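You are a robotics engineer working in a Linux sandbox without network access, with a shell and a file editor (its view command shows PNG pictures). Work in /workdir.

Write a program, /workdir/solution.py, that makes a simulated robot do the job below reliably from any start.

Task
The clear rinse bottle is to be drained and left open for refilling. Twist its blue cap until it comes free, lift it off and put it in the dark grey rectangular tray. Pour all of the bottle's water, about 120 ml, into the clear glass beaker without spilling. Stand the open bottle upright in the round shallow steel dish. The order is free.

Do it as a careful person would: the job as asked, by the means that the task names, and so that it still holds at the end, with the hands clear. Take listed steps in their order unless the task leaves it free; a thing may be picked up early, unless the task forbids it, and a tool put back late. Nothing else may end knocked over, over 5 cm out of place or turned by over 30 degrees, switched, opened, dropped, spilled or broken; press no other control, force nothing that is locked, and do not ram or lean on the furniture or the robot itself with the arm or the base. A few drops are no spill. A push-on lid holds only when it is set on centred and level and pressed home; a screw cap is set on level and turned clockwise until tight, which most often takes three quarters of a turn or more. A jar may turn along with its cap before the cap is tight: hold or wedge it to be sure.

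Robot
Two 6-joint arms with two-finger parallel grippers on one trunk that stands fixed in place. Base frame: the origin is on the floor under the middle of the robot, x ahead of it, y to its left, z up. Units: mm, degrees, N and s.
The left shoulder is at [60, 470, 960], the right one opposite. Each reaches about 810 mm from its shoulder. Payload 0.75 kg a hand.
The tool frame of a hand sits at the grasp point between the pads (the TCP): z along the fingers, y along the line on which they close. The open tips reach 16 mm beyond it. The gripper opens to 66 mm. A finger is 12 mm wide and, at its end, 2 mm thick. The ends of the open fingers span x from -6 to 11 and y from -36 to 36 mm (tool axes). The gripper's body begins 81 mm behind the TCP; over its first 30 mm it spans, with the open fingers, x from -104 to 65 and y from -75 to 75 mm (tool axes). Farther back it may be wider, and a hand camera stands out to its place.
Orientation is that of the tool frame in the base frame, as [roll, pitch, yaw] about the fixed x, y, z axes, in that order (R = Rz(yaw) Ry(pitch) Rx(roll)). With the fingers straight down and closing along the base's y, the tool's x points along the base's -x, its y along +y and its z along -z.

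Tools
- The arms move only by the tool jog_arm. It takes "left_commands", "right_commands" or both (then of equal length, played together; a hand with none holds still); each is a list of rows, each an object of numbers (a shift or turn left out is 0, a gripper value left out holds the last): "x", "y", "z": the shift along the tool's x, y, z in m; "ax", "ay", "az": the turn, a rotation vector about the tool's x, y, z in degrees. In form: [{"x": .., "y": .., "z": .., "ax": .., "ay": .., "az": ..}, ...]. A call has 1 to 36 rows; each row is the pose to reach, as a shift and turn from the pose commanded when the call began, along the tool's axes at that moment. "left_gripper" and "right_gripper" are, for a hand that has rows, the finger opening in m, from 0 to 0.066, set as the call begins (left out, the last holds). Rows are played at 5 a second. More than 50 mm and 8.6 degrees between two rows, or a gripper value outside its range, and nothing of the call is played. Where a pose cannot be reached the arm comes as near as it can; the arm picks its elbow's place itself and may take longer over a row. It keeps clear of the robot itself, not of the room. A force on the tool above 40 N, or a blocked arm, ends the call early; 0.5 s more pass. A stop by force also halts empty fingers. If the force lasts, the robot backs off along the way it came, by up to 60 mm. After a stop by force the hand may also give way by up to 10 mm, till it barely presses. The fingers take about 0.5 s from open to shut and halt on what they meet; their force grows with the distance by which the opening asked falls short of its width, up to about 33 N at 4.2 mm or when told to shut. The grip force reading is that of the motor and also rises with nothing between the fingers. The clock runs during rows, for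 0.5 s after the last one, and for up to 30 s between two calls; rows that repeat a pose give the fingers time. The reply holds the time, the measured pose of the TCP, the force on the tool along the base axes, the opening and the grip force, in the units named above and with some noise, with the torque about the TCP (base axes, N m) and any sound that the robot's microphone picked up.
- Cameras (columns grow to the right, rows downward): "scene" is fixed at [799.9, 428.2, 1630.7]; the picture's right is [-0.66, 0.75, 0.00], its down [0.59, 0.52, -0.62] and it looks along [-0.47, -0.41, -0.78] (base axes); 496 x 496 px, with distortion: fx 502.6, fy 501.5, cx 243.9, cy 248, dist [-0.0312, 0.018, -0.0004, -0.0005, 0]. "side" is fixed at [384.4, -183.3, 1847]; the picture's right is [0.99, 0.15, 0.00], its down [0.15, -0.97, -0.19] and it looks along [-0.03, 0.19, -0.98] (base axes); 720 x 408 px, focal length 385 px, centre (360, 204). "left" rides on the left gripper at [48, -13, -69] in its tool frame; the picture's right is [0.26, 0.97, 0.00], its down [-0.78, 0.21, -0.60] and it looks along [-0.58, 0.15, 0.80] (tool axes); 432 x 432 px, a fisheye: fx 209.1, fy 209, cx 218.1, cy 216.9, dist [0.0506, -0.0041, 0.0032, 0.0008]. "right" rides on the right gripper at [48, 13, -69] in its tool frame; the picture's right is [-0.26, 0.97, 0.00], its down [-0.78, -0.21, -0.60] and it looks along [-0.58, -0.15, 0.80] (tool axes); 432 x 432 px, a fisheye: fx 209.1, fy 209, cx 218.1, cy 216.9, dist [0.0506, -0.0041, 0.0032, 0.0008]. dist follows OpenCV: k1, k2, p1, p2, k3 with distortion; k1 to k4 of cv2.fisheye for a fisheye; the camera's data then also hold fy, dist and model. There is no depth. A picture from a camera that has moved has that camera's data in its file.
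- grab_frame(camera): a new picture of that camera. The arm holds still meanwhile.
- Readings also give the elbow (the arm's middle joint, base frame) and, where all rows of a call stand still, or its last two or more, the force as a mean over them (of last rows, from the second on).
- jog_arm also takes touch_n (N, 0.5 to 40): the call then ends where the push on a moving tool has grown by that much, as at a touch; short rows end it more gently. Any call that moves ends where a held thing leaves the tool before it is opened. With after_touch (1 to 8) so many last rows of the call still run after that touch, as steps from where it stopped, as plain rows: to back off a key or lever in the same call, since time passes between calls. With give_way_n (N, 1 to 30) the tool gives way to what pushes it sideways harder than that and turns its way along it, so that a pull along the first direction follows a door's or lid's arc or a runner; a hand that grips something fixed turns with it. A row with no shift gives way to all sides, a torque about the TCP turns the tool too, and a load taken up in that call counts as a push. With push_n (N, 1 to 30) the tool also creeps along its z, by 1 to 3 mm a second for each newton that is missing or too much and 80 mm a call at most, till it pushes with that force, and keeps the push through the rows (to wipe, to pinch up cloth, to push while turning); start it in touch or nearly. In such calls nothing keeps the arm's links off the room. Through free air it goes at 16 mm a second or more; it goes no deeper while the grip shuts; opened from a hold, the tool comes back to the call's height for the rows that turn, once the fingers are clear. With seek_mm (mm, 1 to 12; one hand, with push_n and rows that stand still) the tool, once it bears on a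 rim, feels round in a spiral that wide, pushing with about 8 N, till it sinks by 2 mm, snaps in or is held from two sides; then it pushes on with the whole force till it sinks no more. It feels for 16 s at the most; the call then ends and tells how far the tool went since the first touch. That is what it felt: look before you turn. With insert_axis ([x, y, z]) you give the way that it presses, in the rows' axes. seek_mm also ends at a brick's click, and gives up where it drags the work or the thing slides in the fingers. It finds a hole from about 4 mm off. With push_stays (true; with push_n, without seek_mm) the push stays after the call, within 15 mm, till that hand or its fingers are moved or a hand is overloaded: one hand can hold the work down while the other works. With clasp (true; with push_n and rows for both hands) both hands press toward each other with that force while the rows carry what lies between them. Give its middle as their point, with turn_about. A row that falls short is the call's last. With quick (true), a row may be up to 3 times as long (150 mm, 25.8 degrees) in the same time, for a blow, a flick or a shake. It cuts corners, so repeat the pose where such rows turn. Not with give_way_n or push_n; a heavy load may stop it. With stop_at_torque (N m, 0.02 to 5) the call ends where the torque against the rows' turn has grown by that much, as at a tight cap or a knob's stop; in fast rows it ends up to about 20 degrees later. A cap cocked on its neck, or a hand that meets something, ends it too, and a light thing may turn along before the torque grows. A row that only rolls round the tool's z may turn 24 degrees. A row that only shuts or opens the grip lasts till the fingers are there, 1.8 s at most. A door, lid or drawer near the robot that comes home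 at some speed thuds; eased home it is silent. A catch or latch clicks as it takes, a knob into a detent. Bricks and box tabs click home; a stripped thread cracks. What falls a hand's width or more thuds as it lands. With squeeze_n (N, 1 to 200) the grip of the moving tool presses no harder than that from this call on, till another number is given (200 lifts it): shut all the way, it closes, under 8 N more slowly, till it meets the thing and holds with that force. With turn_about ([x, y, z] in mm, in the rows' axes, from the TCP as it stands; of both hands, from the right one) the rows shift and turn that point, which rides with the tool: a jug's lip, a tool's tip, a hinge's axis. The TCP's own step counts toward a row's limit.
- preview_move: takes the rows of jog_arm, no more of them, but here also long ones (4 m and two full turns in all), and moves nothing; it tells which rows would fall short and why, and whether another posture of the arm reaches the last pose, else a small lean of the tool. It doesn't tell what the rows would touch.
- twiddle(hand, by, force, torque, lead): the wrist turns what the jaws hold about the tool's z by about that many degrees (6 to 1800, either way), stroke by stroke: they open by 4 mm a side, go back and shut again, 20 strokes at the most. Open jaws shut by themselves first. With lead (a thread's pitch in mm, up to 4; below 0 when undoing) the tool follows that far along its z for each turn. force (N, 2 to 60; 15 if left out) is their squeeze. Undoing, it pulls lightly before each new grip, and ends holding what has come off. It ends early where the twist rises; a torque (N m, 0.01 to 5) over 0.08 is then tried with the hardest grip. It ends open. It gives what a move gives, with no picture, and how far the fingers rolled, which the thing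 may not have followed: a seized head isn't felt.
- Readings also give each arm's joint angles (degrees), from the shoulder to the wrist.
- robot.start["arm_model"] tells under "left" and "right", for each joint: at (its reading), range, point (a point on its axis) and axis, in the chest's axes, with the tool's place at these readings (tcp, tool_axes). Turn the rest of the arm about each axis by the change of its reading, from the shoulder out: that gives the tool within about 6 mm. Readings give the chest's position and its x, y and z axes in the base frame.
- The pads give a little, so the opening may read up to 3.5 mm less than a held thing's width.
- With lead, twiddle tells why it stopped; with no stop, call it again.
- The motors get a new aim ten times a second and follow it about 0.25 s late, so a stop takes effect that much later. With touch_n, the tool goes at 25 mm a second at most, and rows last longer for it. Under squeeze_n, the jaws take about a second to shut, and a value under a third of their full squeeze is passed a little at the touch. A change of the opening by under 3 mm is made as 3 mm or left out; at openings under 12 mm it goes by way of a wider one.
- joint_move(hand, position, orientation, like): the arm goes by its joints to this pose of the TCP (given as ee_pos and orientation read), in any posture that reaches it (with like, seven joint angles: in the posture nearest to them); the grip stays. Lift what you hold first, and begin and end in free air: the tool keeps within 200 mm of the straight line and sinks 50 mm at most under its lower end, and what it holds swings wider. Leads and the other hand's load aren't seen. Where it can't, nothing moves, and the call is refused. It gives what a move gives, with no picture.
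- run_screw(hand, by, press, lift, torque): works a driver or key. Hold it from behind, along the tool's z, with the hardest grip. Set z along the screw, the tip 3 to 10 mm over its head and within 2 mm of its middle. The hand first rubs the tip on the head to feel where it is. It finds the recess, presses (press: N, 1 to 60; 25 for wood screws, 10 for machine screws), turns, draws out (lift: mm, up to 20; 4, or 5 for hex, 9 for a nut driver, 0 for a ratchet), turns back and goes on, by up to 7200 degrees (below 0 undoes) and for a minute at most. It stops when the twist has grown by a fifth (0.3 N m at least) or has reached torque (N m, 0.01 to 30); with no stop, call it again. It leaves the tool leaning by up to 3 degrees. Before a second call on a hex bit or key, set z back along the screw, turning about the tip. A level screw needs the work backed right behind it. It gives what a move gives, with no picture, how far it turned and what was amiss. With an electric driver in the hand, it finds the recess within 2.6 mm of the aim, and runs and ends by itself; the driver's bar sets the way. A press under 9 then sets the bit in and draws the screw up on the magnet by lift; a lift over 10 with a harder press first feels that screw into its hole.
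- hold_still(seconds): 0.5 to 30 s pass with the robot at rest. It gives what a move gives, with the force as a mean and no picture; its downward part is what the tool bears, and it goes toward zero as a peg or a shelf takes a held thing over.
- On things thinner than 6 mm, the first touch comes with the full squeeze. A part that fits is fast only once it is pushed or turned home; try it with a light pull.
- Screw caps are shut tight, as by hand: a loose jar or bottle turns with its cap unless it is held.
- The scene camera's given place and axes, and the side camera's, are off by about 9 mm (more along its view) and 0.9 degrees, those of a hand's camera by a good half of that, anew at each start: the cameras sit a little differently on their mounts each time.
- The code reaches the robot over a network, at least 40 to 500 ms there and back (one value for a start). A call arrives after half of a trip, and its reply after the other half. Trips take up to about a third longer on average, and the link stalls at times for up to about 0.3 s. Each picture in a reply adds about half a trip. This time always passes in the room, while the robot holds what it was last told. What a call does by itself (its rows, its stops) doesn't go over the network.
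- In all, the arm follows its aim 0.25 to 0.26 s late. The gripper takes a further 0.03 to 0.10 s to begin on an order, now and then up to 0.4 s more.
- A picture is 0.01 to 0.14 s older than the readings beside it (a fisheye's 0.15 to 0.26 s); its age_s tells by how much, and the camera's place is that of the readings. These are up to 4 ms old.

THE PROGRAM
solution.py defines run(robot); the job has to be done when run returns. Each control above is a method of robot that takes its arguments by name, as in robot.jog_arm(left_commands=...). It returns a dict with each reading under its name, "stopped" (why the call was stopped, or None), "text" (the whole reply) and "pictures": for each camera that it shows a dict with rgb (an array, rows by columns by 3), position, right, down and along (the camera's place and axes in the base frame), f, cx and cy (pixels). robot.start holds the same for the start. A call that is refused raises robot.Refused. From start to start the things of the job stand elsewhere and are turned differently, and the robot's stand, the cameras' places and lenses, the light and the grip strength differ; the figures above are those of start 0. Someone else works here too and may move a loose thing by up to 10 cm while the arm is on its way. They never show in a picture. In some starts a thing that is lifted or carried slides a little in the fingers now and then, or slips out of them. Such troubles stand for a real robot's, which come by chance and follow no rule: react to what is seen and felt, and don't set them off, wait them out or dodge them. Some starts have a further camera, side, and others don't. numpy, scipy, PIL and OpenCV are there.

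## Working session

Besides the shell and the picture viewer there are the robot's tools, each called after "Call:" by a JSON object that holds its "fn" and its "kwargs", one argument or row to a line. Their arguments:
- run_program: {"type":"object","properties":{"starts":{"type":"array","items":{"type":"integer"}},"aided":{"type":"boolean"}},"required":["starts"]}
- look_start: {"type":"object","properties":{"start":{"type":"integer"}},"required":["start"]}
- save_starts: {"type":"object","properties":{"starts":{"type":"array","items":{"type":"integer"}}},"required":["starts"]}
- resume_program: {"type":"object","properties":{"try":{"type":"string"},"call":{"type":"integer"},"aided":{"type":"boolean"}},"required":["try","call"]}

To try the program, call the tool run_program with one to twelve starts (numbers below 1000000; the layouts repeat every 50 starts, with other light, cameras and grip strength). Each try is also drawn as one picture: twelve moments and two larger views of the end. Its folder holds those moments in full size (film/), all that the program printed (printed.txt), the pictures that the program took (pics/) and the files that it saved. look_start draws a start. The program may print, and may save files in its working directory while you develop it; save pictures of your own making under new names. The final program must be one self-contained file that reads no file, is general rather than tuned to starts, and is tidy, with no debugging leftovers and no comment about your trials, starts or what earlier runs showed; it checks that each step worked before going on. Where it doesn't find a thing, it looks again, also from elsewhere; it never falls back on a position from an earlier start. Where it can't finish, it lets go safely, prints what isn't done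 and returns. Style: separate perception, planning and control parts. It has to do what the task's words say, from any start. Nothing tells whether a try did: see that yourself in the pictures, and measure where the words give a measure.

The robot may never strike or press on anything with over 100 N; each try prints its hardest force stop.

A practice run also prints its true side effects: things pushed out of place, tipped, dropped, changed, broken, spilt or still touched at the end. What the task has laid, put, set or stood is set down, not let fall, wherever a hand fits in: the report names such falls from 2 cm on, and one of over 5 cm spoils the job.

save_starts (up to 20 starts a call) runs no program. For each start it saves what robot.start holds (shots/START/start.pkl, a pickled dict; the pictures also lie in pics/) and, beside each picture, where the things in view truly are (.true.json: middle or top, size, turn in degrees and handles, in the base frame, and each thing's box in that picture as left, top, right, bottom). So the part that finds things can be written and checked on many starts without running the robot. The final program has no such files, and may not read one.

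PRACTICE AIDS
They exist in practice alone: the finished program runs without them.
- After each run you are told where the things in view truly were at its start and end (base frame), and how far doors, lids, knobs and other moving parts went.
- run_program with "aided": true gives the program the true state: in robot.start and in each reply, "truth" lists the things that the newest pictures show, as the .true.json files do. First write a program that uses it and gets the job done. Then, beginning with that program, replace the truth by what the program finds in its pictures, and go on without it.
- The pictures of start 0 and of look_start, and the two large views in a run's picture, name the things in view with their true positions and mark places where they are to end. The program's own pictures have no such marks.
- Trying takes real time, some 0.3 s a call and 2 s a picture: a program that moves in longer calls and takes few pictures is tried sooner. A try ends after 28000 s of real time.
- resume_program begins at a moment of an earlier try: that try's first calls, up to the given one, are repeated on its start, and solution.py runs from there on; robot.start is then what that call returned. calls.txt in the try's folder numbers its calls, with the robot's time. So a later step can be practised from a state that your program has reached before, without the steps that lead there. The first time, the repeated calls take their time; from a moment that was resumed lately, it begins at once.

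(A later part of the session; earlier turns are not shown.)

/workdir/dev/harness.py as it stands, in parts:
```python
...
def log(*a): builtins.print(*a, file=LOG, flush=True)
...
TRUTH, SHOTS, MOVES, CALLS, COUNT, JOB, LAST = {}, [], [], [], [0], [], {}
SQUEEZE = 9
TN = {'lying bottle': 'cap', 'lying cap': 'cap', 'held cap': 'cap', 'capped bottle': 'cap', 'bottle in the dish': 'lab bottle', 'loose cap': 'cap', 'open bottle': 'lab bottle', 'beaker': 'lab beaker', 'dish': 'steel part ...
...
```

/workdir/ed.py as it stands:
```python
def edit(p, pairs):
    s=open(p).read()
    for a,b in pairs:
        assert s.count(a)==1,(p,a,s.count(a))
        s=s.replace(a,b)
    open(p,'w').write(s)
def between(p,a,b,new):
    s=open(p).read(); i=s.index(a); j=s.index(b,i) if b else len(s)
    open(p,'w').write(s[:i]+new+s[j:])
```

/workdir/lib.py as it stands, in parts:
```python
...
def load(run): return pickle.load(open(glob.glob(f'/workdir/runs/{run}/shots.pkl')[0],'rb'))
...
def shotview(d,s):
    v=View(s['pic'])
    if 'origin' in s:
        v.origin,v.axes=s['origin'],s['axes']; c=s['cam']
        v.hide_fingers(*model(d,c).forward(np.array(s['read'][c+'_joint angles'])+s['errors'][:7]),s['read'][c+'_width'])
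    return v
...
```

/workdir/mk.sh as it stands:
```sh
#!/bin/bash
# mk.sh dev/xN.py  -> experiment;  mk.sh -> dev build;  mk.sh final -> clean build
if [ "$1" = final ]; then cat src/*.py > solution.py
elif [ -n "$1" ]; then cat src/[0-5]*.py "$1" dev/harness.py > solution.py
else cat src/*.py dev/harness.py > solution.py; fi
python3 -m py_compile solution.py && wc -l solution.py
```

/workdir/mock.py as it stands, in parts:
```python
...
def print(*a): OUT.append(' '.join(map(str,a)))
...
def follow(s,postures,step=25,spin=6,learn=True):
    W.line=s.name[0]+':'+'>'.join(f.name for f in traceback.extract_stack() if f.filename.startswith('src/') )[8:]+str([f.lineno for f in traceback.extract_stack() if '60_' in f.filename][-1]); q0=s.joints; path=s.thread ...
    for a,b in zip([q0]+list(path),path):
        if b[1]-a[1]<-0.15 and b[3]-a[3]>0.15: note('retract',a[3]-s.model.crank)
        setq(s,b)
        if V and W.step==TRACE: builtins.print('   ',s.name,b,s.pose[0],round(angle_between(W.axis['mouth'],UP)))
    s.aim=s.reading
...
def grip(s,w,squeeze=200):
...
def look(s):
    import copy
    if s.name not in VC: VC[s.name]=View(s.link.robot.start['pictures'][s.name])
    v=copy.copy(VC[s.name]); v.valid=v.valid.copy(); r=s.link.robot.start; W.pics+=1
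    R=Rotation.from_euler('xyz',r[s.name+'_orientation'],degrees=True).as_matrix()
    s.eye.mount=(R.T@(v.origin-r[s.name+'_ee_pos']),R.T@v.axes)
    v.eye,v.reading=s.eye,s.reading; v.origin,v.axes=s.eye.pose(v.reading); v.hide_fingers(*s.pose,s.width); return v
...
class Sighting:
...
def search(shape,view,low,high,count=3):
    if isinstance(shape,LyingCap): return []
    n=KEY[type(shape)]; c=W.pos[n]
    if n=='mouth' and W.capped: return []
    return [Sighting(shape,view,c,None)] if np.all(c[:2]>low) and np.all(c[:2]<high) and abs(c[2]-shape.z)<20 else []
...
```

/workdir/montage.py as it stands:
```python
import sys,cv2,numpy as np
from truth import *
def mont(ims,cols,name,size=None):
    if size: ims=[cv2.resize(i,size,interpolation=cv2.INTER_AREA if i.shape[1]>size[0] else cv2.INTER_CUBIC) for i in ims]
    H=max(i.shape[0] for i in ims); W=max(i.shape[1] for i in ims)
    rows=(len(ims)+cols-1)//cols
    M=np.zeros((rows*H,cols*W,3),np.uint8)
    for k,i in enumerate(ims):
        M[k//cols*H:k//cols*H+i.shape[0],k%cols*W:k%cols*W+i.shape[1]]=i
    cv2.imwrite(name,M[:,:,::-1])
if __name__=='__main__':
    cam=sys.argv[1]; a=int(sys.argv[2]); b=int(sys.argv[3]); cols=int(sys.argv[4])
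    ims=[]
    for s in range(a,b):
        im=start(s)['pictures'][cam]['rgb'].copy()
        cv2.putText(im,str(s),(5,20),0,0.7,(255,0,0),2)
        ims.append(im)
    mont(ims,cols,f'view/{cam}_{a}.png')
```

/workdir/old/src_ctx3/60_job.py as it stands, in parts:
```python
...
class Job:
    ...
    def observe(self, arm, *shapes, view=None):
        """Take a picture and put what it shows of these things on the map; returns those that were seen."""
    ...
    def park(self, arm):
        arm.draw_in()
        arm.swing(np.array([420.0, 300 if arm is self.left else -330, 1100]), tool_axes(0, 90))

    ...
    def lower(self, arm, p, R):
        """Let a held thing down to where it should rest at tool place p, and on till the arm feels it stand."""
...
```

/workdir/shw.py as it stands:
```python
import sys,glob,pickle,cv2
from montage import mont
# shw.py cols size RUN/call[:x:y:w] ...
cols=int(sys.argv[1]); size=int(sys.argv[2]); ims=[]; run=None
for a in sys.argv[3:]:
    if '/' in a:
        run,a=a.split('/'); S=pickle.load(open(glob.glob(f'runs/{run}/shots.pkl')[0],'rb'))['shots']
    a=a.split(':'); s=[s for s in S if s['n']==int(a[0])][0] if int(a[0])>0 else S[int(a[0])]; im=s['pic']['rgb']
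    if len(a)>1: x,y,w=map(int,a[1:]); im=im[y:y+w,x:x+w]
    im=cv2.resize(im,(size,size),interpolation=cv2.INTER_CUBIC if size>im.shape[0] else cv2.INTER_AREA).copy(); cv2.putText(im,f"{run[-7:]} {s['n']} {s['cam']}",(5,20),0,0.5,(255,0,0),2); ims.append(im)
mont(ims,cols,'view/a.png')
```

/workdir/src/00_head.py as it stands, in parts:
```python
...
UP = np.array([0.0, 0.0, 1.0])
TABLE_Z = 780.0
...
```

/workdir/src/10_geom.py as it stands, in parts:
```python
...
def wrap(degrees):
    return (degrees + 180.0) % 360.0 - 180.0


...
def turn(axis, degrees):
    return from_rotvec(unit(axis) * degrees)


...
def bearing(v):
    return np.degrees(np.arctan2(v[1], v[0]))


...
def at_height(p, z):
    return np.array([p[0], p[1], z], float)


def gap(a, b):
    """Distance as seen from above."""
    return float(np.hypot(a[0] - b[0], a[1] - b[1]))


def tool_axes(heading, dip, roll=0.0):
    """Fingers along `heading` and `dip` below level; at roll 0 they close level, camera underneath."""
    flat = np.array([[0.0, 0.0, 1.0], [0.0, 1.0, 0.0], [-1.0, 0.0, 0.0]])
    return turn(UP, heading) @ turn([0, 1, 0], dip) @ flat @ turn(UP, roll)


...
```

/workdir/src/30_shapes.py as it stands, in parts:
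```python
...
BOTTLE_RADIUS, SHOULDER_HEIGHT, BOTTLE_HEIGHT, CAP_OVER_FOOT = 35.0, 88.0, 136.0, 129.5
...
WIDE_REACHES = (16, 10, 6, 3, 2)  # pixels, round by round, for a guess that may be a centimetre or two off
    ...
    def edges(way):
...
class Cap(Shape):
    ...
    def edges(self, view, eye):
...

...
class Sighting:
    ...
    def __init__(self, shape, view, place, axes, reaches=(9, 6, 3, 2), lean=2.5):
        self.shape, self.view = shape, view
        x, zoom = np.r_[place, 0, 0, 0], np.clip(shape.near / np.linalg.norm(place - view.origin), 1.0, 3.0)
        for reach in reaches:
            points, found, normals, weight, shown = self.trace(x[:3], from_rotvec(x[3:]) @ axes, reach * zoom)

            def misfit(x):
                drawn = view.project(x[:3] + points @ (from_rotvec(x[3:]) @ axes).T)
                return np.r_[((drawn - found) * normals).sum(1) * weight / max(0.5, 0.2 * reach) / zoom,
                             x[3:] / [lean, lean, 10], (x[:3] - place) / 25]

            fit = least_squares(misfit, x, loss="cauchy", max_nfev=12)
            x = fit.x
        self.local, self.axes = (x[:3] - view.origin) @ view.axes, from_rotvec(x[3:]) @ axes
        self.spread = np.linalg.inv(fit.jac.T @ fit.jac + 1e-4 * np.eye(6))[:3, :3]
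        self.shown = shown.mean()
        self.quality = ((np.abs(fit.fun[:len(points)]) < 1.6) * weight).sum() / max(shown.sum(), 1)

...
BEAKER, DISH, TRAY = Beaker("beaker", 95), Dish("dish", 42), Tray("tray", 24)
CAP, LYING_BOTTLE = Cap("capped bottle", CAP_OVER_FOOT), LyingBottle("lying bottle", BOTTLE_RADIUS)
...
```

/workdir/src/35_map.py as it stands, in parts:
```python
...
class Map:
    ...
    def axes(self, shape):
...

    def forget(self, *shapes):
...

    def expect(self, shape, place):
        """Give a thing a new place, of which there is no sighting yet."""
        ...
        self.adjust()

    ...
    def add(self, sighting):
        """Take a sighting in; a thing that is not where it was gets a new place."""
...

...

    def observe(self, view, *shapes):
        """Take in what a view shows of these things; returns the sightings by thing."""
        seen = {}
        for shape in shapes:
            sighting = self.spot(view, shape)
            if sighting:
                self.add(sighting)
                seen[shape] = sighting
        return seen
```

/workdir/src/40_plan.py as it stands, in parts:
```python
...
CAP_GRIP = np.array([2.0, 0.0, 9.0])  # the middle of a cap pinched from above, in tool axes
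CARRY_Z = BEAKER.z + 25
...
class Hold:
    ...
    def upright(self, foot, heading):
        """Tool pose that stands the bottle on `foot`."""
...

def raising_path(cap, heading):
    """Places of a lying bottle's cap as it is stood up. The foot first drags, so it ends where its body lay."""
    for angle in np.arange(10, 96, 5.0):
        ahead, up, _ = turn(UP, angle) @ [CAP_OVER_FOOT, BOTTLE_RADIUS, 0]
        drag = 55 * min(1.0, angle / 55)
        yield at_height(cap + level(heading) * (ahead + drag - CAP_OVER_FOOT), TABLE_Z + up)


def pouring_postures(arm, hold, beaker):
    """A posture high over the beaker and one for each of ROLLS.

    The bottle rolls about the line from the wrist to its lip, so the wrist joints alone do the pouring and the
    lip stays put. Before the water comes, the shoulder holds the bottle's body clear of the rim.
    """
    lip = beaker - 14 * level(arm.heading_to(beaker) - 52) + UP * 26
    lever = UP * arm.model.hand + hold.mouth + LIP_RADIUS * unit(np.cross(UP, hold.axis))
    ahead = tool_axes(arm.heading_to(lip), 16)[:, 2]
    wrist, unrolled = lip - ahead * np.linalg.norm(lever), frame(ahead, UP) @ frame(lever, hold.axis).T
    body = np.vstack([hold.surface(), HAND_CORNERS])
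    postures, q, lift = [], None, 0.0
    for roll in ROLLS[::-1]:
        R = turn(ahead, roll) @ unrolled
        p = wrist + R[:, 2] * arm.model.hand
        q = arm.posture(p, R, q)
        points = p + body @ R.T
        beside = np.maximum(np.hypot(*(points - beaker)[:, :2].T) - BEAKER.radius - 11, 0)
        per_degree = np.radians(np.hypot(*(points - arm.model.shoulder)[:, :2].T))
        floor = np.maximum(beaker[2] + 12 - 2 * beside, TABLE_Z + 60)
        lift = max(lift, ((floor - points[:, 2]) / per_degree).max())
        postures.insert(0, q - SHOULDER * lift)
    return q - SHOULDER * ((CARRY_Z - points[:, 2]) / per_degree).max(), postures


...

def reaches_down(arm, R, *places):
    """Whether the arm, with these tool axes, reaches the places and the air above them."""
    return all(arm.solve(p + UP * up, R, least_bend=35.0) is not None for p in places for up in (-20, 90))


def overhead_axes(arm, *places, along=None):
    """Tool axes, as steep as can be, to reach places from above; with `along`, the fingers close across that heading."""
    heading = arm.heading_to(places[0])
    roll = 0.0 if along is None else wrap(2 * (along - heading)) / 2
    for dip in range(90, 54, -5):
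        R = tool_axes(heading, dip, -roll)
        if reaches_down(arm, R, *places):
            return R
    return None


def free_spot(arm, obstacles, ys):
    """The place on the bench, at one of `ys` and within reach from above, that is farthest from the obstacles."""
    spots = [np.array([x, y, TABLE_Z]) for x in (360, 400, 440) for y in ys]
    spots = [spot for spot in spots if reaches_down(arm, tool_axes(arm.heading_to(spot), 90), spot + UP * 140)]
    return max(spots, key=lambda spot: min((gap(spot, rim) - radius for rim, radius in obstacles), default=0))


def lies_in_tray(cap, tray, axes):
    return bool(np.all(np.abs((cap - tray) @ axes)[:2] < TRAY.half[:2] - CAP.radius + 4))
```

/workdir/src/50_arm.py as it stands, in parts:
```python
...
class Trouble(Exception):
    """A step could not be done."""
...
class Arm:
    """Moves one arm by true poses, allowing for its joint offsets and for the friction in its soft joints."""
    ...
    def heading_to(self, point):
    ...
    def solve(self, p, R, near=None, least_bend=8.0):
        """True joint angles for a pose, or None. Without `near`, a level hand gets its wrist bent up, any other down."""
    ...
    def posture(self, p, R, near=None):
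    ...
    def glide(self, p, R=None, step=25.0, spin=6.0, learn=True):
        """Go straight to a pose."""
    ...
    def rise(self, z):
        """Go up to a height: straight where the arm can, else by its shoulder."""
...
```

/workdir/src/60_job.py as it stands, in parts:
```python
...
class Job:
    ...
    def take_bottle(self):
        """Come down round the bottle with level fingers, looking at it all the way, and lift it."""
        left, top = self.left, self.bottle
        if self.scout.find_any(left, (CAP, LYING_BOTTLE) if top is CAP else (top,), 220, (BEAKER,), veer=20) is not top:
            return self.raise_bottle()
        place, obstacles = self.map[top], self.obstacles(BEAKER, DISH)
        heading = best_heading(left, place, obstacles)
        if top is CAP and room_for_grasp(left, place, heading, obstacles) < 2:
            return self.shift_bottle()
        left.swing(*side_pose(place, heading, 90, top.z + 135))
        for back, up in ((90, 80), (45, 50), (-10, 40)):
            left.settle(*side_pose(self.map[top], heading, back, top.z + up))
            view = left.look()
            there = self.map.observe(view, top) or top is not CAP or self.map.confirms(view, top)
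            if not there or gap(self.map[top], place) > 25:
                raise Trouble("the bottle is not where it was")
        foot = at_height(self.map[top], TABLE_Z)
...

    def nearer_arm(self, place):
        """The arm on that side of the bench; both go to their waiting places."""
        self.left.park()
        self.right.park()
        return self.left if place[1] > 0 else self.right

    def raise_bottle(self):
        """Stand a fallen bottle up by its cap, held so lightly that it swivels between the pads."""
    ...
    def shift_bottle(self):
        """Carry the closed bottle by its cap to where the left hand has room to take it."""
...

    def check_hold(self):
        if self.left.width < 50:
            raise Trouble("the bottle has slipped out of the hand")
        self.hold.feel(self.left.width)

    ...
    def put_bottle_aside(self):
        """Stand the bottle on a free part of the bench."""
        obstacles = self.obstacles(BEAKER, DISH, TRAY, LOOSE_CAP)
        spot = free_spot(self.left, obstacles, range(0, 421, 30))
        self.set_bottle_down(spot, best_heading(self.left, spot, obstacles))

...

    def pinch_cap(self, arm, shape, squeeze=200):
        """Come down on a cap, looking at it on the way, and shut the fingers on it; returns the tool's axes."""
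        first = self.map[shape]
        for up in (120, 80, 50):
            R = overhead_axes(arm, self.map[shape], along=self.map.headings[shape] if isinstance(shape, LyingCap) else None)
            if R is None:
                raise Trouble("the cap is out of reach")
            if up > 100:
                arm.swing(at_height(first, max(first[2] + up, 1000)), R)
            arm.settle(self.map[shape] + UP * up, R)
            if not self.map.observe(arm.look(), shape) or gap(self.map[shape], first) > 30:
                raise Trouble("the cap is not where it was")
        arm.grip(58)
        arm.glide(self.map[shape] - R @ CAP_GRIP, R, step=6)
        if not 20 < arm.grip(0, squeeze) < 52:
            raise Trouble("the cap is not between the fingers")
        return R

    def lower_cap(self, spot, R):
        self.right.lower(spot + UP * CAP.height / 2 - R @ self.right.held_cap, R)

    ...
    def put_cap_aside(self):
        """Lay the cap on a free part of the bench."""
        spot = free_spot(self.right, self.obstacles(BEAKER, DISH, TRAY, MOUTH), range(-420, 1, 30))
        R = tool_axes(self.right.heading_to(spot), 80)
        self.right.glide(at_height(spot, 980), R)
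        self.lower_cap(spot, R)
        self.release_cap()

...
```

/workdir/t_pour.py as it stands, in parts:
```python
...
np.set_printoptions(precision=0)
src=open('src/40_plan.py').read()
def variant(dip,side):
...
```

```bash
cd /workdir; sed -n '/STEP raise_bottle/,/STEP take_bottle/p' runs/025_start21/log.txt | grep -v "  miss" | sed 's/  */ /g' | cut -c1-200; python3 - <<'E'
from lib import *
d=load('025_start21'); print([(s['n'],s['cam'][0]) for s in d['shots']])
E
```

```text
STEP raise_bottle 20 147.6
PRINT 20 The bottle has fallen over.
# 21 joint_move 152.7 l n0 p[401.5 291.9 1096.8] q[26.7 5.3 0.0 76.4 1.6 98.0 25.3] F[14.6 -9.3 5.6] w65.8 g0.0 
# 22 joint_move 153.6 r n0 p[393.7 -321.6 1103.5] q[22.3 1.7 0.0 79.8 3.0 98.6 20.3] F[-7.9 -4.2 -6.5] w66.1 g0.1 
# 23 joint_move 155.2 r n0 p[366.3 -83.9 1006.3] q[50.3 28.1 0.0 60.2 3.2 92.0 -18.1] F[-14.1 -17.2 -6.6] w66.1 g0.0 
# 24 jog_arm 157.6 r n8 p[368.0 -80.2 936.1] q[50.5 30.2 0.0 70.0 3.0 80.1 -18.4] F[-10.7 -13.5 -4.5] w66.1 g0.0 
# 25 jog_arm 159.4 r n5 p[367.5 -80.1 931.5] q[50.5 30.9 0.0 69.8 3.1 80.3 -18.2] F[-1.4 -1.1 -2.7] w66.1 g0.0 
# 26 grab_frame right 
 seen 26 lying bottle [381. -85.6 814.7] q0.87 shown1.00 sur 0.0 0.5 -> [380.7 -85.5 815. ] err [ 6.7 -2.5]
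# 27 jog_arm 163.5 r n7 p[374.6 -82.0 893.2] q[49.8 33.3 0.0 73.2 3.1 74.3 -23.3] F[3.3 3.5 -0.9] w66.1 g0.1 
# 28 grab_frame right 
 seen 28 lying bottle [380.3 -85.8 815.8] q0.90 shown1.00 sur 0.2 0.2 -> [380.5 -85.6 815.1] err [ 6.5 -2.6]
# 29 jog_arm 167.5 r n6 p[373.2 -83.8 864.1] q[49.8 34.8 0.0 76.5 3.1 69.5 -23.9] F[-8.4 -9.5 -3.4] w66.1 g0.0 
 TRUTH 29 lab beaker table [452. -86. 827.] -> table [460. -85. 827.] tilt 0 w 65.8 66.1
# 30 jog_arm 169.3 r n5 p[373.6 -83.0 863.8] q[49.8 35.0 0.0 76.2 3.0 69.6 -23.5] F[-9.5 -12.0 -3.9] w66.1 g0.1 
# 31 grab_frame right 
 seen 31 lying bottle [380. -86.7 816.1] q0.91 shown1.00 sur 0.3 0.4 -> [380.3 -85.9 815.1] err [ 6.3 -2.9]
# 32 jog_arm 173.6 r n3 p[374.4 -82.3 864.1] q[49.8 35.0 0.0 76.2 3.0 69.4 -23.8] F[-6.7 -7.9 -3.7] w58.1 g0.1 
# 33 jog_arm 177.1 r n13 p[374.8 -82.1 820.6] q[49.9 38.9 0.0 78.1 3.0 63.9 -23.6] F[3.9 3.0 -1.8] w58.1 g0.0 
 TRUTH 33 lab beaker table [460. -85. 827.] -> table [473. -85. 827.] tilt 0 w 65.8 58.1
# 34 jog_arm 180.3 r n8 p[375.2 -81.9 821.1] q[49.9 38.8 0.0 78.0 3.0 63.9 -23.7] F[0.0 0.5 0.0] w45.1 g7.1 
# 35 jog_arm 184.2 r n15 p[376.7 -72.5 886.1] q[50.3 35.4 0.0 71.0 3.0 74.2 -23.1] F[-4.8 -5.2 -4.7] w45.1 g6.5 
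 TRUTH 35 lab bottle table [393. -26. 815.] -> table [394. -24. 844.] tilt 56 w 65.8 45.1
# 36 grab_frame right 
# 37 jog_arm 188.6 r n14 p[394.3 -33.5 916.2] q[51.4 44.6 0.0 48.5 3.1 87.7 -22.1] F[2.0 3.3 -1.5] w45.1 g6.7 
 TRUTH 37 lab bottle table [394. -24. 844.] -> table [405. -4. 853.] tilt 29 w 65.8 45.1
 TRUTH 37 cap right [1.6 5.4 8. ] -> right [-2.9 6.1 11.5] tilt 29 w 65.8 45.1
# 38 grab_frame right 
PRINT 38 take_bottle: the right arm cannot reach [415. -5. 920.]
STEP recover 38 188.6
# 39 hold_still 190.8 
# 40 jog_arm 192.4 r n3 p[394.4 -33.6 916.2] q[51.4 44.6 0.0 48.6 3.0 87.7 -22.1] F[7.7 11.2 1.4] w66.1 g0.0 
 TRUTH 40 lab bottle table [405. -4. 853.] -> table [404. -8. 852.] tilt 32 w 65.8 66.1
# 41 jog_arm 196.9 r n18 p[394.1 -35.1 1042.3] q[51.4 31.9 0.0 47.8 2.9 87.5 -22.1] F[15.3 18.0 9.3] w66.1 g0.0 
 FOLD 41 right 36 9.0 [ 0. -16.5 0. 26.6 0. -10.1 0. ]
# 42 jog_arm 199.6 r n9 p[366.6 -70.2 1112.4] q[51.4 23.3 0.0 48.3 2.8 95.1 -22.1] F[11.7 13.1 12.4] w66.1 g0.1 
# 43 jog_arm 202.0 r n8 p[375.4 -58.6 1042.9] q[51.4 23.7 0.0 61.2 3.1 82.3 -22.3] F[-6.5 -6.9 -6.5] w66.1 g0.0 
# 44 jog_arm 204.6 r n9 p[347.3 -93.7 1107.5] q[51.3 15.2 0.0 61.7 3.0 90.2 -22.4] F[12.1 14.3 10.6] w66.1 g0.0 
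# 45 jog_arm 207.1 r n8 p[353.5 -88.7 1039.0] q[51.2 15.4 0.0 74.6 3.0 77.3 -22.2] F[-8.3 -7.5 -8.4] w66.1 g0.1 
# 46 joint_move 208.6 r n0 p[400.3 -319.8 1094.8] q[22.2 3.2 0.0 79.4 3.1 98.0 19.8] F[17.2 6.5 6.4] w66.1 g0.0 
# 47 jog_arm 210.0 r n3 p[399.8 -320.9 1094.9] q[22.0 3.2 0.0 79.5 3.1 98.1 19.9] F[13.2 5.9 4.3] w66.1 g0.1 
# 48 jog_arm 211.4 l n3 p[397.8 294.7 1100.8] q[26.5 4.4 0.0 76.8 1.8 98.3 25.2] F[2.0 -1.1 0.5] w65.8 g0.1 
# 49 joint_move 212.4 l n0 p[397.0 294.2 1100.9] q[26.6 4.4 0.0 76.8 1.8 98.4 25.3] F[2.1 0.5 -2.7] w65.8 g0.0 
STEP take_bottle 49 212.4
[(3, 'l'), (5, 'l'), (6, 'r'), (8, 'l'), (11, 'r'), (13, 'r'), (15, 'r'), (18, 'l'), (20, 'l'), (26, 'r'), (28, 'r'), (31, 'r'), (36, 'r'), (38, 'r'), (51, 'l'), (53, 'l'), (57, 'l'), (59, 'l'), (62, 'l'), (64, 'l'), (75, 'l'), (79, 'l'), (82, 'l'), (91, 'l'), (94, 'l'), (96, 'l'), (105, 'l'), (108, 'l'), (110, 'l'), (112, 'l'), (116, 'l'), (127, 'l')]
```

```bash
cd /workdir; python3 shw.py 4 430 025_start21/26 31 36 38 51 53 57 62
```

```text
(no output)
```

View /workdir/view/a.png

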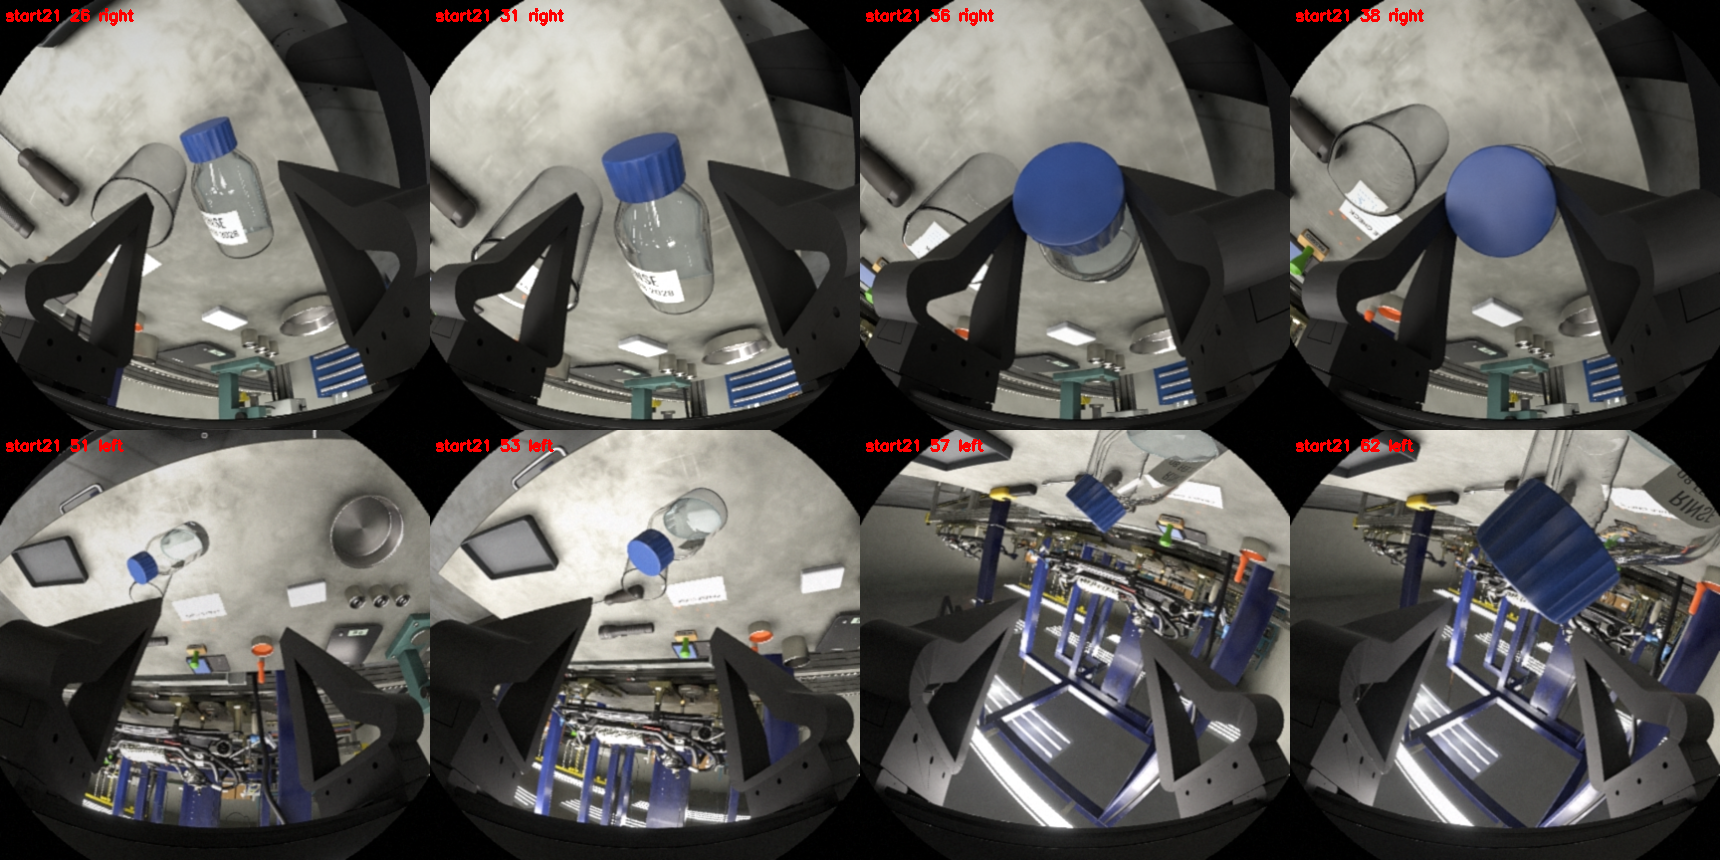

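```bash
cd /workdir; python3 - <<'E'
from ed import *
between('src/40_plan.py','def raising_path','def pouring_postures','')
between('src/40_plan.py','def reaches_down','def lies_in_tray','''def overhead_axes(arm, *places, along=None):
    """Tool axes, as steep as can be, with which the arm reaches these places and the air above them, or None.

    With `along`, the fingers close across that heading.
    """
    heading = arm.heading_to(places[0])
    for dip in range(90, 49, -5):
        R = tool_axes(heading, dip, 0.0 if along is None else wrap(2 * (heading - along)) / 2)
        if all(arm.solve(p + UP * up, R, least_bend=35.0) is not None for p in places for up in (-20, 90)):
            return R
    return None


def free_spot(obstacles, ys):
    """The place on the bench, at one of `ys`, that is farthest from the obstacles (rim, radius)."""
    spots = [np.array([x, y, TABLE_Z]) for x in (360, 400, 440) for y in ys]
    return max(spots, key=lambda spot: min((gap(spot, rim) - radius for rim, radius in obstacles), default=0))


''')
between('src/60_job.py','    def nearer_arm','    def check_hold','''    def shift_bottle(self, shape):
        """Carry the closed bottle by its cap to where the left hand has room to take it.

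        A fallen bottle is held so lightly that it swivels between the pads and comes to hang upright.
        """
        first, hanging = self.map[shape], CARRY_Z + CAP_OVER_FOOT
        self.left.park()
        arm = self.left if first[1] > 0 else self.right
        obstacles = self.obstacles(BEAKER, DISH, TRAY)
        target = at_height(free_spot(obstacles, range(20, 151, 25) if arm is self.left else range(-60, 61, 20)), CAP.z)
        way = [at_height(place, hanging - 70) for place in (first, target)]
        self.pinch_cap(arm, shape, *way, squeeze=200 if shape is CAP else SQUEEZE)
        self.map.forget(shape)
        arm.load = self.FULL_KG
        arm.rise(hanging)
        arm.look()
        R = overhead_axes(arm, first, *way)
        arm.glide(at_height(target, hanging) - R @ CAP_GRIP, R, step=15)
        arm.look()
        arm.lower(target - R @ CAP_GRIP, R, start=20)
        arm.look()
        arm.grip(Arm.OPEN)
        arm.load = 0.0
        self.map.expect(CAP, target)
        arm.rise(1000)
        arm.park()

''')
edit('src/60_job.py',[("return self.raise_bottle()","return self.shift_bottle(LYING_BOTTLE)"),("return self.shift_bottle()","return self.shift_bottle(CAP)"),
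("free_spot(self.left, obstacles,","free_spot(obstacles,"),("free_spot(self.right, self","free_spot(self")])
between('src/60_job.py','    def pinch_cap','    def lower_cap','''    def pinch_cap(self, arm, shape, *way, squeeze=200):
        """Come down on a cap, looking at it, and shut the fingers on it, leaning the hand so that it can go `way`."""
        first = self.map[shape]
        for up in (150, 90, 55):
            R = overhead_axes(arm, first, *way, along=self.map.headings[shape] if isinstance(shape, LyingCap) else None)
            if R is None:
                raise Trouble("the cap is out of reach")
            (arm.swing if up > 100 else arm.settle)(self.map[shape] - R[:, 2] * up, R)
            if not self.map.observe(arm.look(), shape) or gap(self.map[shape], first) > 30:
                raise Trouble("the cap is not where it was")
        arm.grip(58)
        arm.glide(self.map[shape] - R @ CAP_GRIP, R, step=6)
        if not 20 < arm.grip(0, squeeze) < 52:
            raise Trouble("the cap is not between the fingers")

''')
edit('dev/harness.py',[("SQUEEZE = 9","SQUEEZE = 7")])
E
./mk.sh
```

```text
1775 solution.py
```

Call:
{"fn": "resume_program", "kwargs": {
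  "try": "024_start21",
  "call": 67,
  "aided": true
}}

```text
start 21: the program ran to its end; ended at 387 s after 117 calls; force stops 0; side effects: water jug tipped; picture: runs/026_start21/film.png
truly, at the start (base frame, mm): lab bottle middle [431.0, 61.0, 848.0], turned 107.0 degrees; cap middle [431.0, 61.0, 909.0], turned 107.0 degrees; cap tray top [355.0, -370.0, 784.0], turned -104.0 degrees; lab beaker middle [448.0, -75.0, 827.0], turned 135.0 degrees; nut dish top [428.0, 342.0, 794.0], turned 178.0 degrees; steel parts dish middle [428.0, 342.0, 801.0], turned 178.0 degrees; cap tray middle [355.0, -370.0, 792.0], turned -104.0 degrees
truly, at the end (base frame, mm): lab bottle middle [393.0, -26.0, 815.0], turned 162.0 degrees; cap middle [374.0, -83.0, 815.0], turned 162.0 degrees; cap tray top [355.0, -370.0, 784.0], turned -104.0 degrees; lab beaker middle [452.0, -86.0, 827.0], turned 141.0 degrees; nut dish top [428.0, 342.0, 794.0], turned 178.0 degrees; steel parts dish middle [428.0, 342.0, 801.0], turned 178.0 degrees; cap tray middle [355.0, -370.0, 792.0], turned -104.0 degrees; suspension bush middle [600.0, 360.0, 800.0], turned -90.0 degrees; felt wiping block middle [590.0, 240.0, 789.0], turned -80.0 degrees; nut driver middle [580.0, -250.0, 795.0], turned -82.0 degrees; suspension bush middle [600.0, 425.0, 800.0], turned -90.0 degrees; suspension bush middle [600.0, 490.0, 800.0], turned -90.0 degrees; scan button middle [610.0, -545.0, 819.0], slid to -0.0 (shut 0.0, open 3.0); left bench drawer middle [429.0, 350.0, 673.0], slid to 0.0 (shut 0.0, open 340.0); barcode scanner middle [610.0, -520.0, 798.0], turned -90.0 degrees; torch middle [710.0, -250.0, 802.0], turned -96.0 degrees
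truly, parts that move: scan button slides from 0 (shut) to 3 (open) mm: -0 at the start, -0 to -0 on the way, -0 at the end; left bench drawer slides from 0 (shut) to 340 (open) mm: 0 at the start, 0 to 0 on the way, 0 at the end; right bench drawer slides from 0 (shut) to 340 (open) mm: 0 at the start, 0 to 0 on the way, 0 at the end; parts scale tare button slides from 0 (shut) to 2 (open) mm: -0 at the start, -0 to -0 on the way, -0 at the end
take_bottle: the cap is not where it was
take_bottle: the cap is not where it was
take_bottle: the cap is not where it was
take_bottle: the cap is not where it was
take_bottle: the cap is not where it was
take_bottle: the cap is not where it was
take_bottle: the cap is not where it was
Not done: put the cap in the tray; pour the water into the beaker; stand the open bottle i
```

```bash
cd /workdir; sed -n '/STEP shift_bottle/,/STEP recover/p' runs/026_start21/log.txt | grep -v "  miss" | sed 's/  */ /g' | cut -c1-150 | head -14; python3 t_lie.py LYING_BOTTLE 026_start21/$(grep -A12 "STEP shift" runs/026_start21/log.txt | grep grab | head -2 | cut -d' ' -f2 | xargs)
```

```text
STEP shift_bottle 20 148.4
# 21 joint_move 153.7 l n0 p[399.8 291.3 1096.6] q[26.8 5.3 0.0 76.4 1.8 98.3 25.5] F[15.3 -8.5 6.8] w65.8 g0.1 
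# 22 joint_move 156.1 r n0 p[329.3 -141.7 938.3] q[49.9 1.2 0.0 117.8 2.8 32.3 -20.5] F[11.3 12.1 -0.6] w66.1 g0.0 
# 23 grab_frame right 
 seen 23 lying bottle [377.1 -93.4 823.6] q0.83 shown1.00 sur 1.1 1.2 -> [380.9 -89.3 815.2] err [ 6.9 -6.3]
# 24 jog_arm 162.1 r n9 p[349.4 -122.1 892.6] q[49.7 10.3 0.0 116.3 3.0 23.5 -9.5] F[0.1 -1.0 -2.8] w66.1 g0.0 
# 25 grab_frame right 
PRINT 25 take_bottle: the cap is not where it was
STEP recover 25 162.1
STEP shift_bottle 34 181.4
# 35 joint_move 186.8 l n0 p[399.4 291.7 1096.3] q[26.8 5.5 0.0 76.3 1.8 98.7 25.3] F[14.9 -8.2 6.0] w65.8 g0.0 
# 36 joint_move 189.1 r n0 p[330.0 -143.2 938.7] q[49.7 1.1 0.0 117.9 2.7 32.2 -21.1] F[12.0 11.9 -1.0] w66.1 g0.0 
# 37 grab_frame right 
 seen 37 lying bottle [381.6 -89.5 816. ] q0.80 shown1.00 sur 0.2 0.3 -> [381.4 -89.3 815.2] err [ 7.4 -6.3]
23 t2.7 steep 0.72 [(array([  5. , -12.8,  12. ]), 152, 'q0.84 s1.00 sc0.52'), (array([11.4, -5.2, -0.4]), 171, 'q0.50 s0.99 sc0.50')] reversed [0.23] upright ['0.73']
25 t3.0 steep 0.67 [(array([ 2.7, -7.1,  6.8]), -19, 'q0.76 s1.00 sc0.52'), (array([ 6.8, -6.3,  2. ]), 1, 'q0.83 s0.83 sc0.51')] reversed [0.67] upright ['0.46']
```

View /workdir/view/a.png

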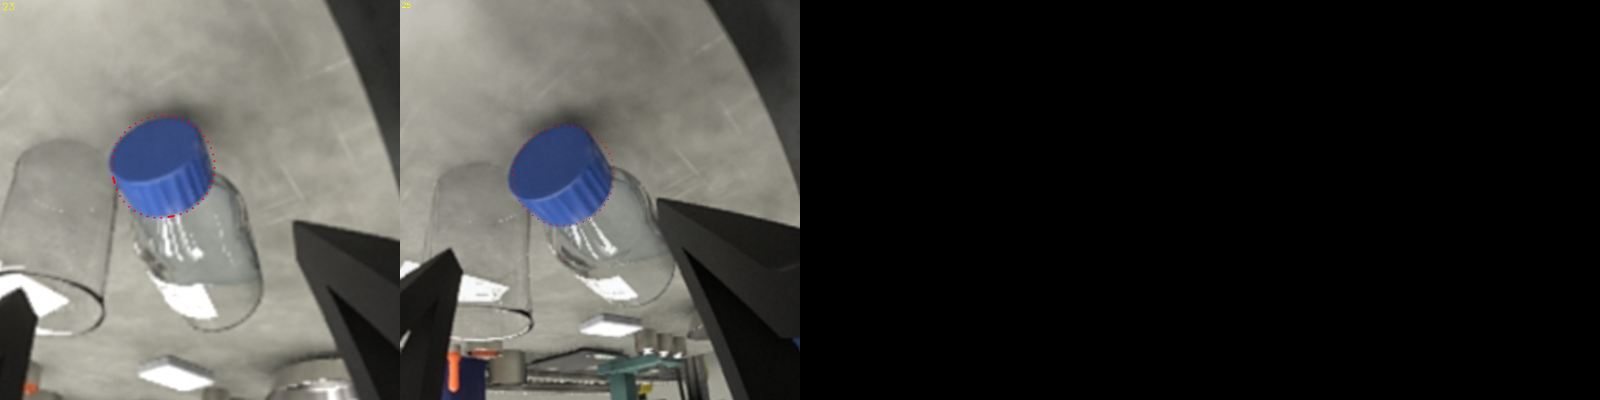

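```bash
cd /workdir; python3 - <<'E'
from lib import *
d=load('026_start21'); s=[s for s in d['shots'] if s['n']==23][0]; v=shotview(d,s); c=np.array(s['truth']['cap']['centre'],float)
x=search(LYING_BOTTLE,v,c[:2]-125,c[:2]+125)[0]
print(x.axes*100,[(len(e[0]),e[2]) for e in LYING_BOTTLE.edges(v,(v.origin-x.place)@x.axes)],(v.origin-x.place)@x.axes)
for yaw in range(0,360,15):
    y=Sighting(LYING_BOTTLE,v,c+[6,-6,0],turn(UP,yaw),(5,3,2)); print(yaw,round(bearing(y.axes[:,0])),'%.2f %.2f'%(y.quality,y.shown),round(y.axes[2,0],2),end=' | ')
E
```

```text
[[ 57.1 -76.2  30.5]
 [ 54.8  63.   55. ]
 [-61.2 -14.6  77.7]] [(11, 'rise'), (36, 'rise'), (6, 'rise'), (6, 'rise')] [-208.1  -19.    26. ]
0 6 0.43 1.00 -0.22 | 15 7 0.42 1.00 -0.18 | 30 10 0.39 1.00 -0.09 | 45 69 0.56 0.94 0.02 | 60 71 0.61 0.91 0.04 | 75 72 0.61 0.91 0.04 | 90 73 0.61 0.92 0.04 | 105 73 0.59 0.95 0.02 | 120 58 0.80 1.00 -0.67 | 135 91 0.38 1.00 -0.45 | 150 179 0.46 1.00 0.22 | 165 -179 0.43 0.96 0.15 | 180 -178 0.45 0.95 0.12 | 195 -168 0.39 0.92 0.03 | 210 -152 0.27 1.00 0.03 | 225 -129 0.34 1.00 0.02 | 240 -110 0.78 1.00 -0.0 | 255 -110 0.79 1.00 -0.0 | 270 -109 0.66 1.00 0.01 | 285 -126 0.50 1.00 0.64 | 300 -58 0.44 0.88 0.52 | 315 -58 0.37 0.85 0.4 | 330 2 0.45 0.94 -0.25 | 345 3 0.46 0.96 -0.23 | 
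```

```bash
cd /workdir; python3 - <<'E'
from ed import *
edit('src/30_shapes.py',[("            x = fit.x\n","            x = np.r_[fit.x[:3], np.clip(fit.x[3:5], -7 * lean, 7 * lean), fit.x[5]]\n"),
("np.abs(fit.fun[:len(points)])","np.abs(misfit(x)[:len(points)])")])
edit('src/35_map.py',[("""    def observe(self""","""    def follow(self, view, shape):
        \"\"\"Take in a close view of a thing that is expected near its place; tells whether it was there.\"\"\"
        seen = Sighting(shape, view, self[shape], self.axes(shape), WIDE_REACHES)
        log("  follow", shape.name, seen.place - self[shape], "q%.2f shown%.2f" % (seen.quality, seen.shown))
        there = seen.quality > shape.doubt - 0.1 and gap(seen.place, self[shape]) < 25
        if there:
            self.add(seen)
        return there

    def observe(self""")])
between('src/60_job.py','    def pinch_cap','        arm.grip(58)','''    def pinch_cap(self, arm, shape, *way, squeeze=200):
        """Come down on a cap, looking at it, and shut the fingers on it, leaning the hand so that it can go `way`."""
        R = overhead_axes(arm, self.map[shape], *way, along=self.map.headings[shape] if isinstance(shape, LyingCap) else None)
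        if R is None:
            raise Trouble("the cap is out of reach")
        for move, up in ((arm.swing, 150), (arm.settle, 90), (arm.settle, 55)):
            move(self.map[shape] - R[:, 2] * up, R)
            if not self.map.follow(arm.look(), shape):
                raise Trouble("the cap is not where it was")
''')
edit('src/60_job.py',[("""        way = [at_height(place, hanging - 70) for place in (first, target)]
        self.pinch_cap(arm, shape, *way, squeeze=200 if shape is CAP else SQUEEZE)
""","""        if shape is CAP:
            self.pinch_cap(arm, shape, target)
        else:
            self.pinch_cap(arm, shape, squeeze=SQUEEZE)
"""),
("""        R = overhead_axes(arm, first, *way)
        arm.glide(at_height(target, hanging) - R @ CAP_GRIP, R, step=15)
""","""        R = overhead_axes(arm, at_height(first, CAP.z), target)
        arm.follow([arm.posture(at_height(target, hanging) - R @ CAP_GRIP, R, arm.joints)], 15)
"""),
("first, hanging = self.map[shape], CARRY_Z + CAP_OVER_FOOT","first, hanging = self.map[shape], CARRY_Z + CAP_OVER_FOOT"),
])
E
./mk.sh
```

```text
1785 solution.py
```

Call:
{"fn": "resume_program", "kwargs": {
  "try": "024_start21",
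  "call": 67,
  "aided": true
}}

```text
start 21: the program ran to its end; ended at 712 s after 254 calls; force stops 1, the hardest at 40 N; side effects: none; picture: runs/027_start21/film.png
truly, at the start (base frame, mm): lab bottle middle [431.0, 61.0, 848.0], turned 107.0 degrees; cap middle [431.0, 61.0, 909.0], turned 107.0 degrees; cap tray top [355.0, -370.0, 784.0], turned -104.0 degrees; lab beaker middle [448.0, -75.0, 827.0], turned 135.0 degrees; nut dish top [428.0, 342.0, 794.0], turned 178.0 degrees; steel parts dish middle [428.0, 342.0, 801.0], turned 178.0 degrees; cap tray middle [355.0, -370.0, 792.0], turned -104.0 degrees
truly, at the end (base frame, mm): lab bottle middle [445.0, 334.0, 862.0], turned 21.0 degrees; cap middle [358.0, -368.0, 797.0], turned -39.0 degrees; cap tray top [355.0, -370.0, 784.0], turned -104.0 degrees; lab beaker middle [466.0, -71.0, 827.0], turned 147.0 degrees; nut dish top [428.0, 342.0, 794.0], turned 178.0 degrees; steel parts dish middle [428.0, 342.0, 801.0], turned 178.0 degrees; suspension bush middle [600.0, 360.0, 800.0], turned -90.0 degrees; cap tray middle [355.0, -370.0, 792.0], turned -104.0 degrees; suspension bush middle [600.0, 425.0, 800.0], turned -90.0 degrees; felt wiping block middle [590.0, 240.0, 789.0], turned -80.0 degrees; suspension bush middle [600.0, 490.0, 800.0], turned -90.0 degrees; nut driver middle [580.0, -250.0, 795.0], turned -82.0 degrees; left bench drawer middle [429.0, 350.0, 673.0], slid to 0.0 (shut 0.0, open 340.0); parts scale tare button middle [744.0, 355.0, 799.0], slid to -0.0 (shut 0.0, open 2.0); scan button middle [610.0, -545.0, 819.0], slid to -0.0 (shut 0.0, open 3.0); barcode scanner middle [610.0, -520.0, 798.0], turned -90.0 degrees
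truly, parts that move: scan button slides from 0 (shut) to 3 (open) mm: -0 at the start, -0 to -0 on the way, -0 at the end; left bench drawer slides from 0 (shut) to 340 (open) mm: 0 at the start, 0 to 0 on the way, 0 at the end; right bench drawer slides from 0 (shut) to 340 (open) mm: 0 at the start, 0 to 0 on the way, 0 at the end; parts scale tare button slides from 0 (shut) to 2 (open) mm: -0 at the start, -0 to -0 on the way, -0 at the end; press lever turns from 0 (shut) to 110 (open) degrees: -0 at the start, -0 to -0 on the way, -0 at the end
take_bottle: the right arm was stopped in row 7 (right hand): the held thing left the tool
take_bottle: the right arm was stopped in row 3 (right hand): the force on the tool passed
pour: the beaker is not where it was
Done: the cap is in the tray, the water in the beaker and the open bottle in the dish.
```

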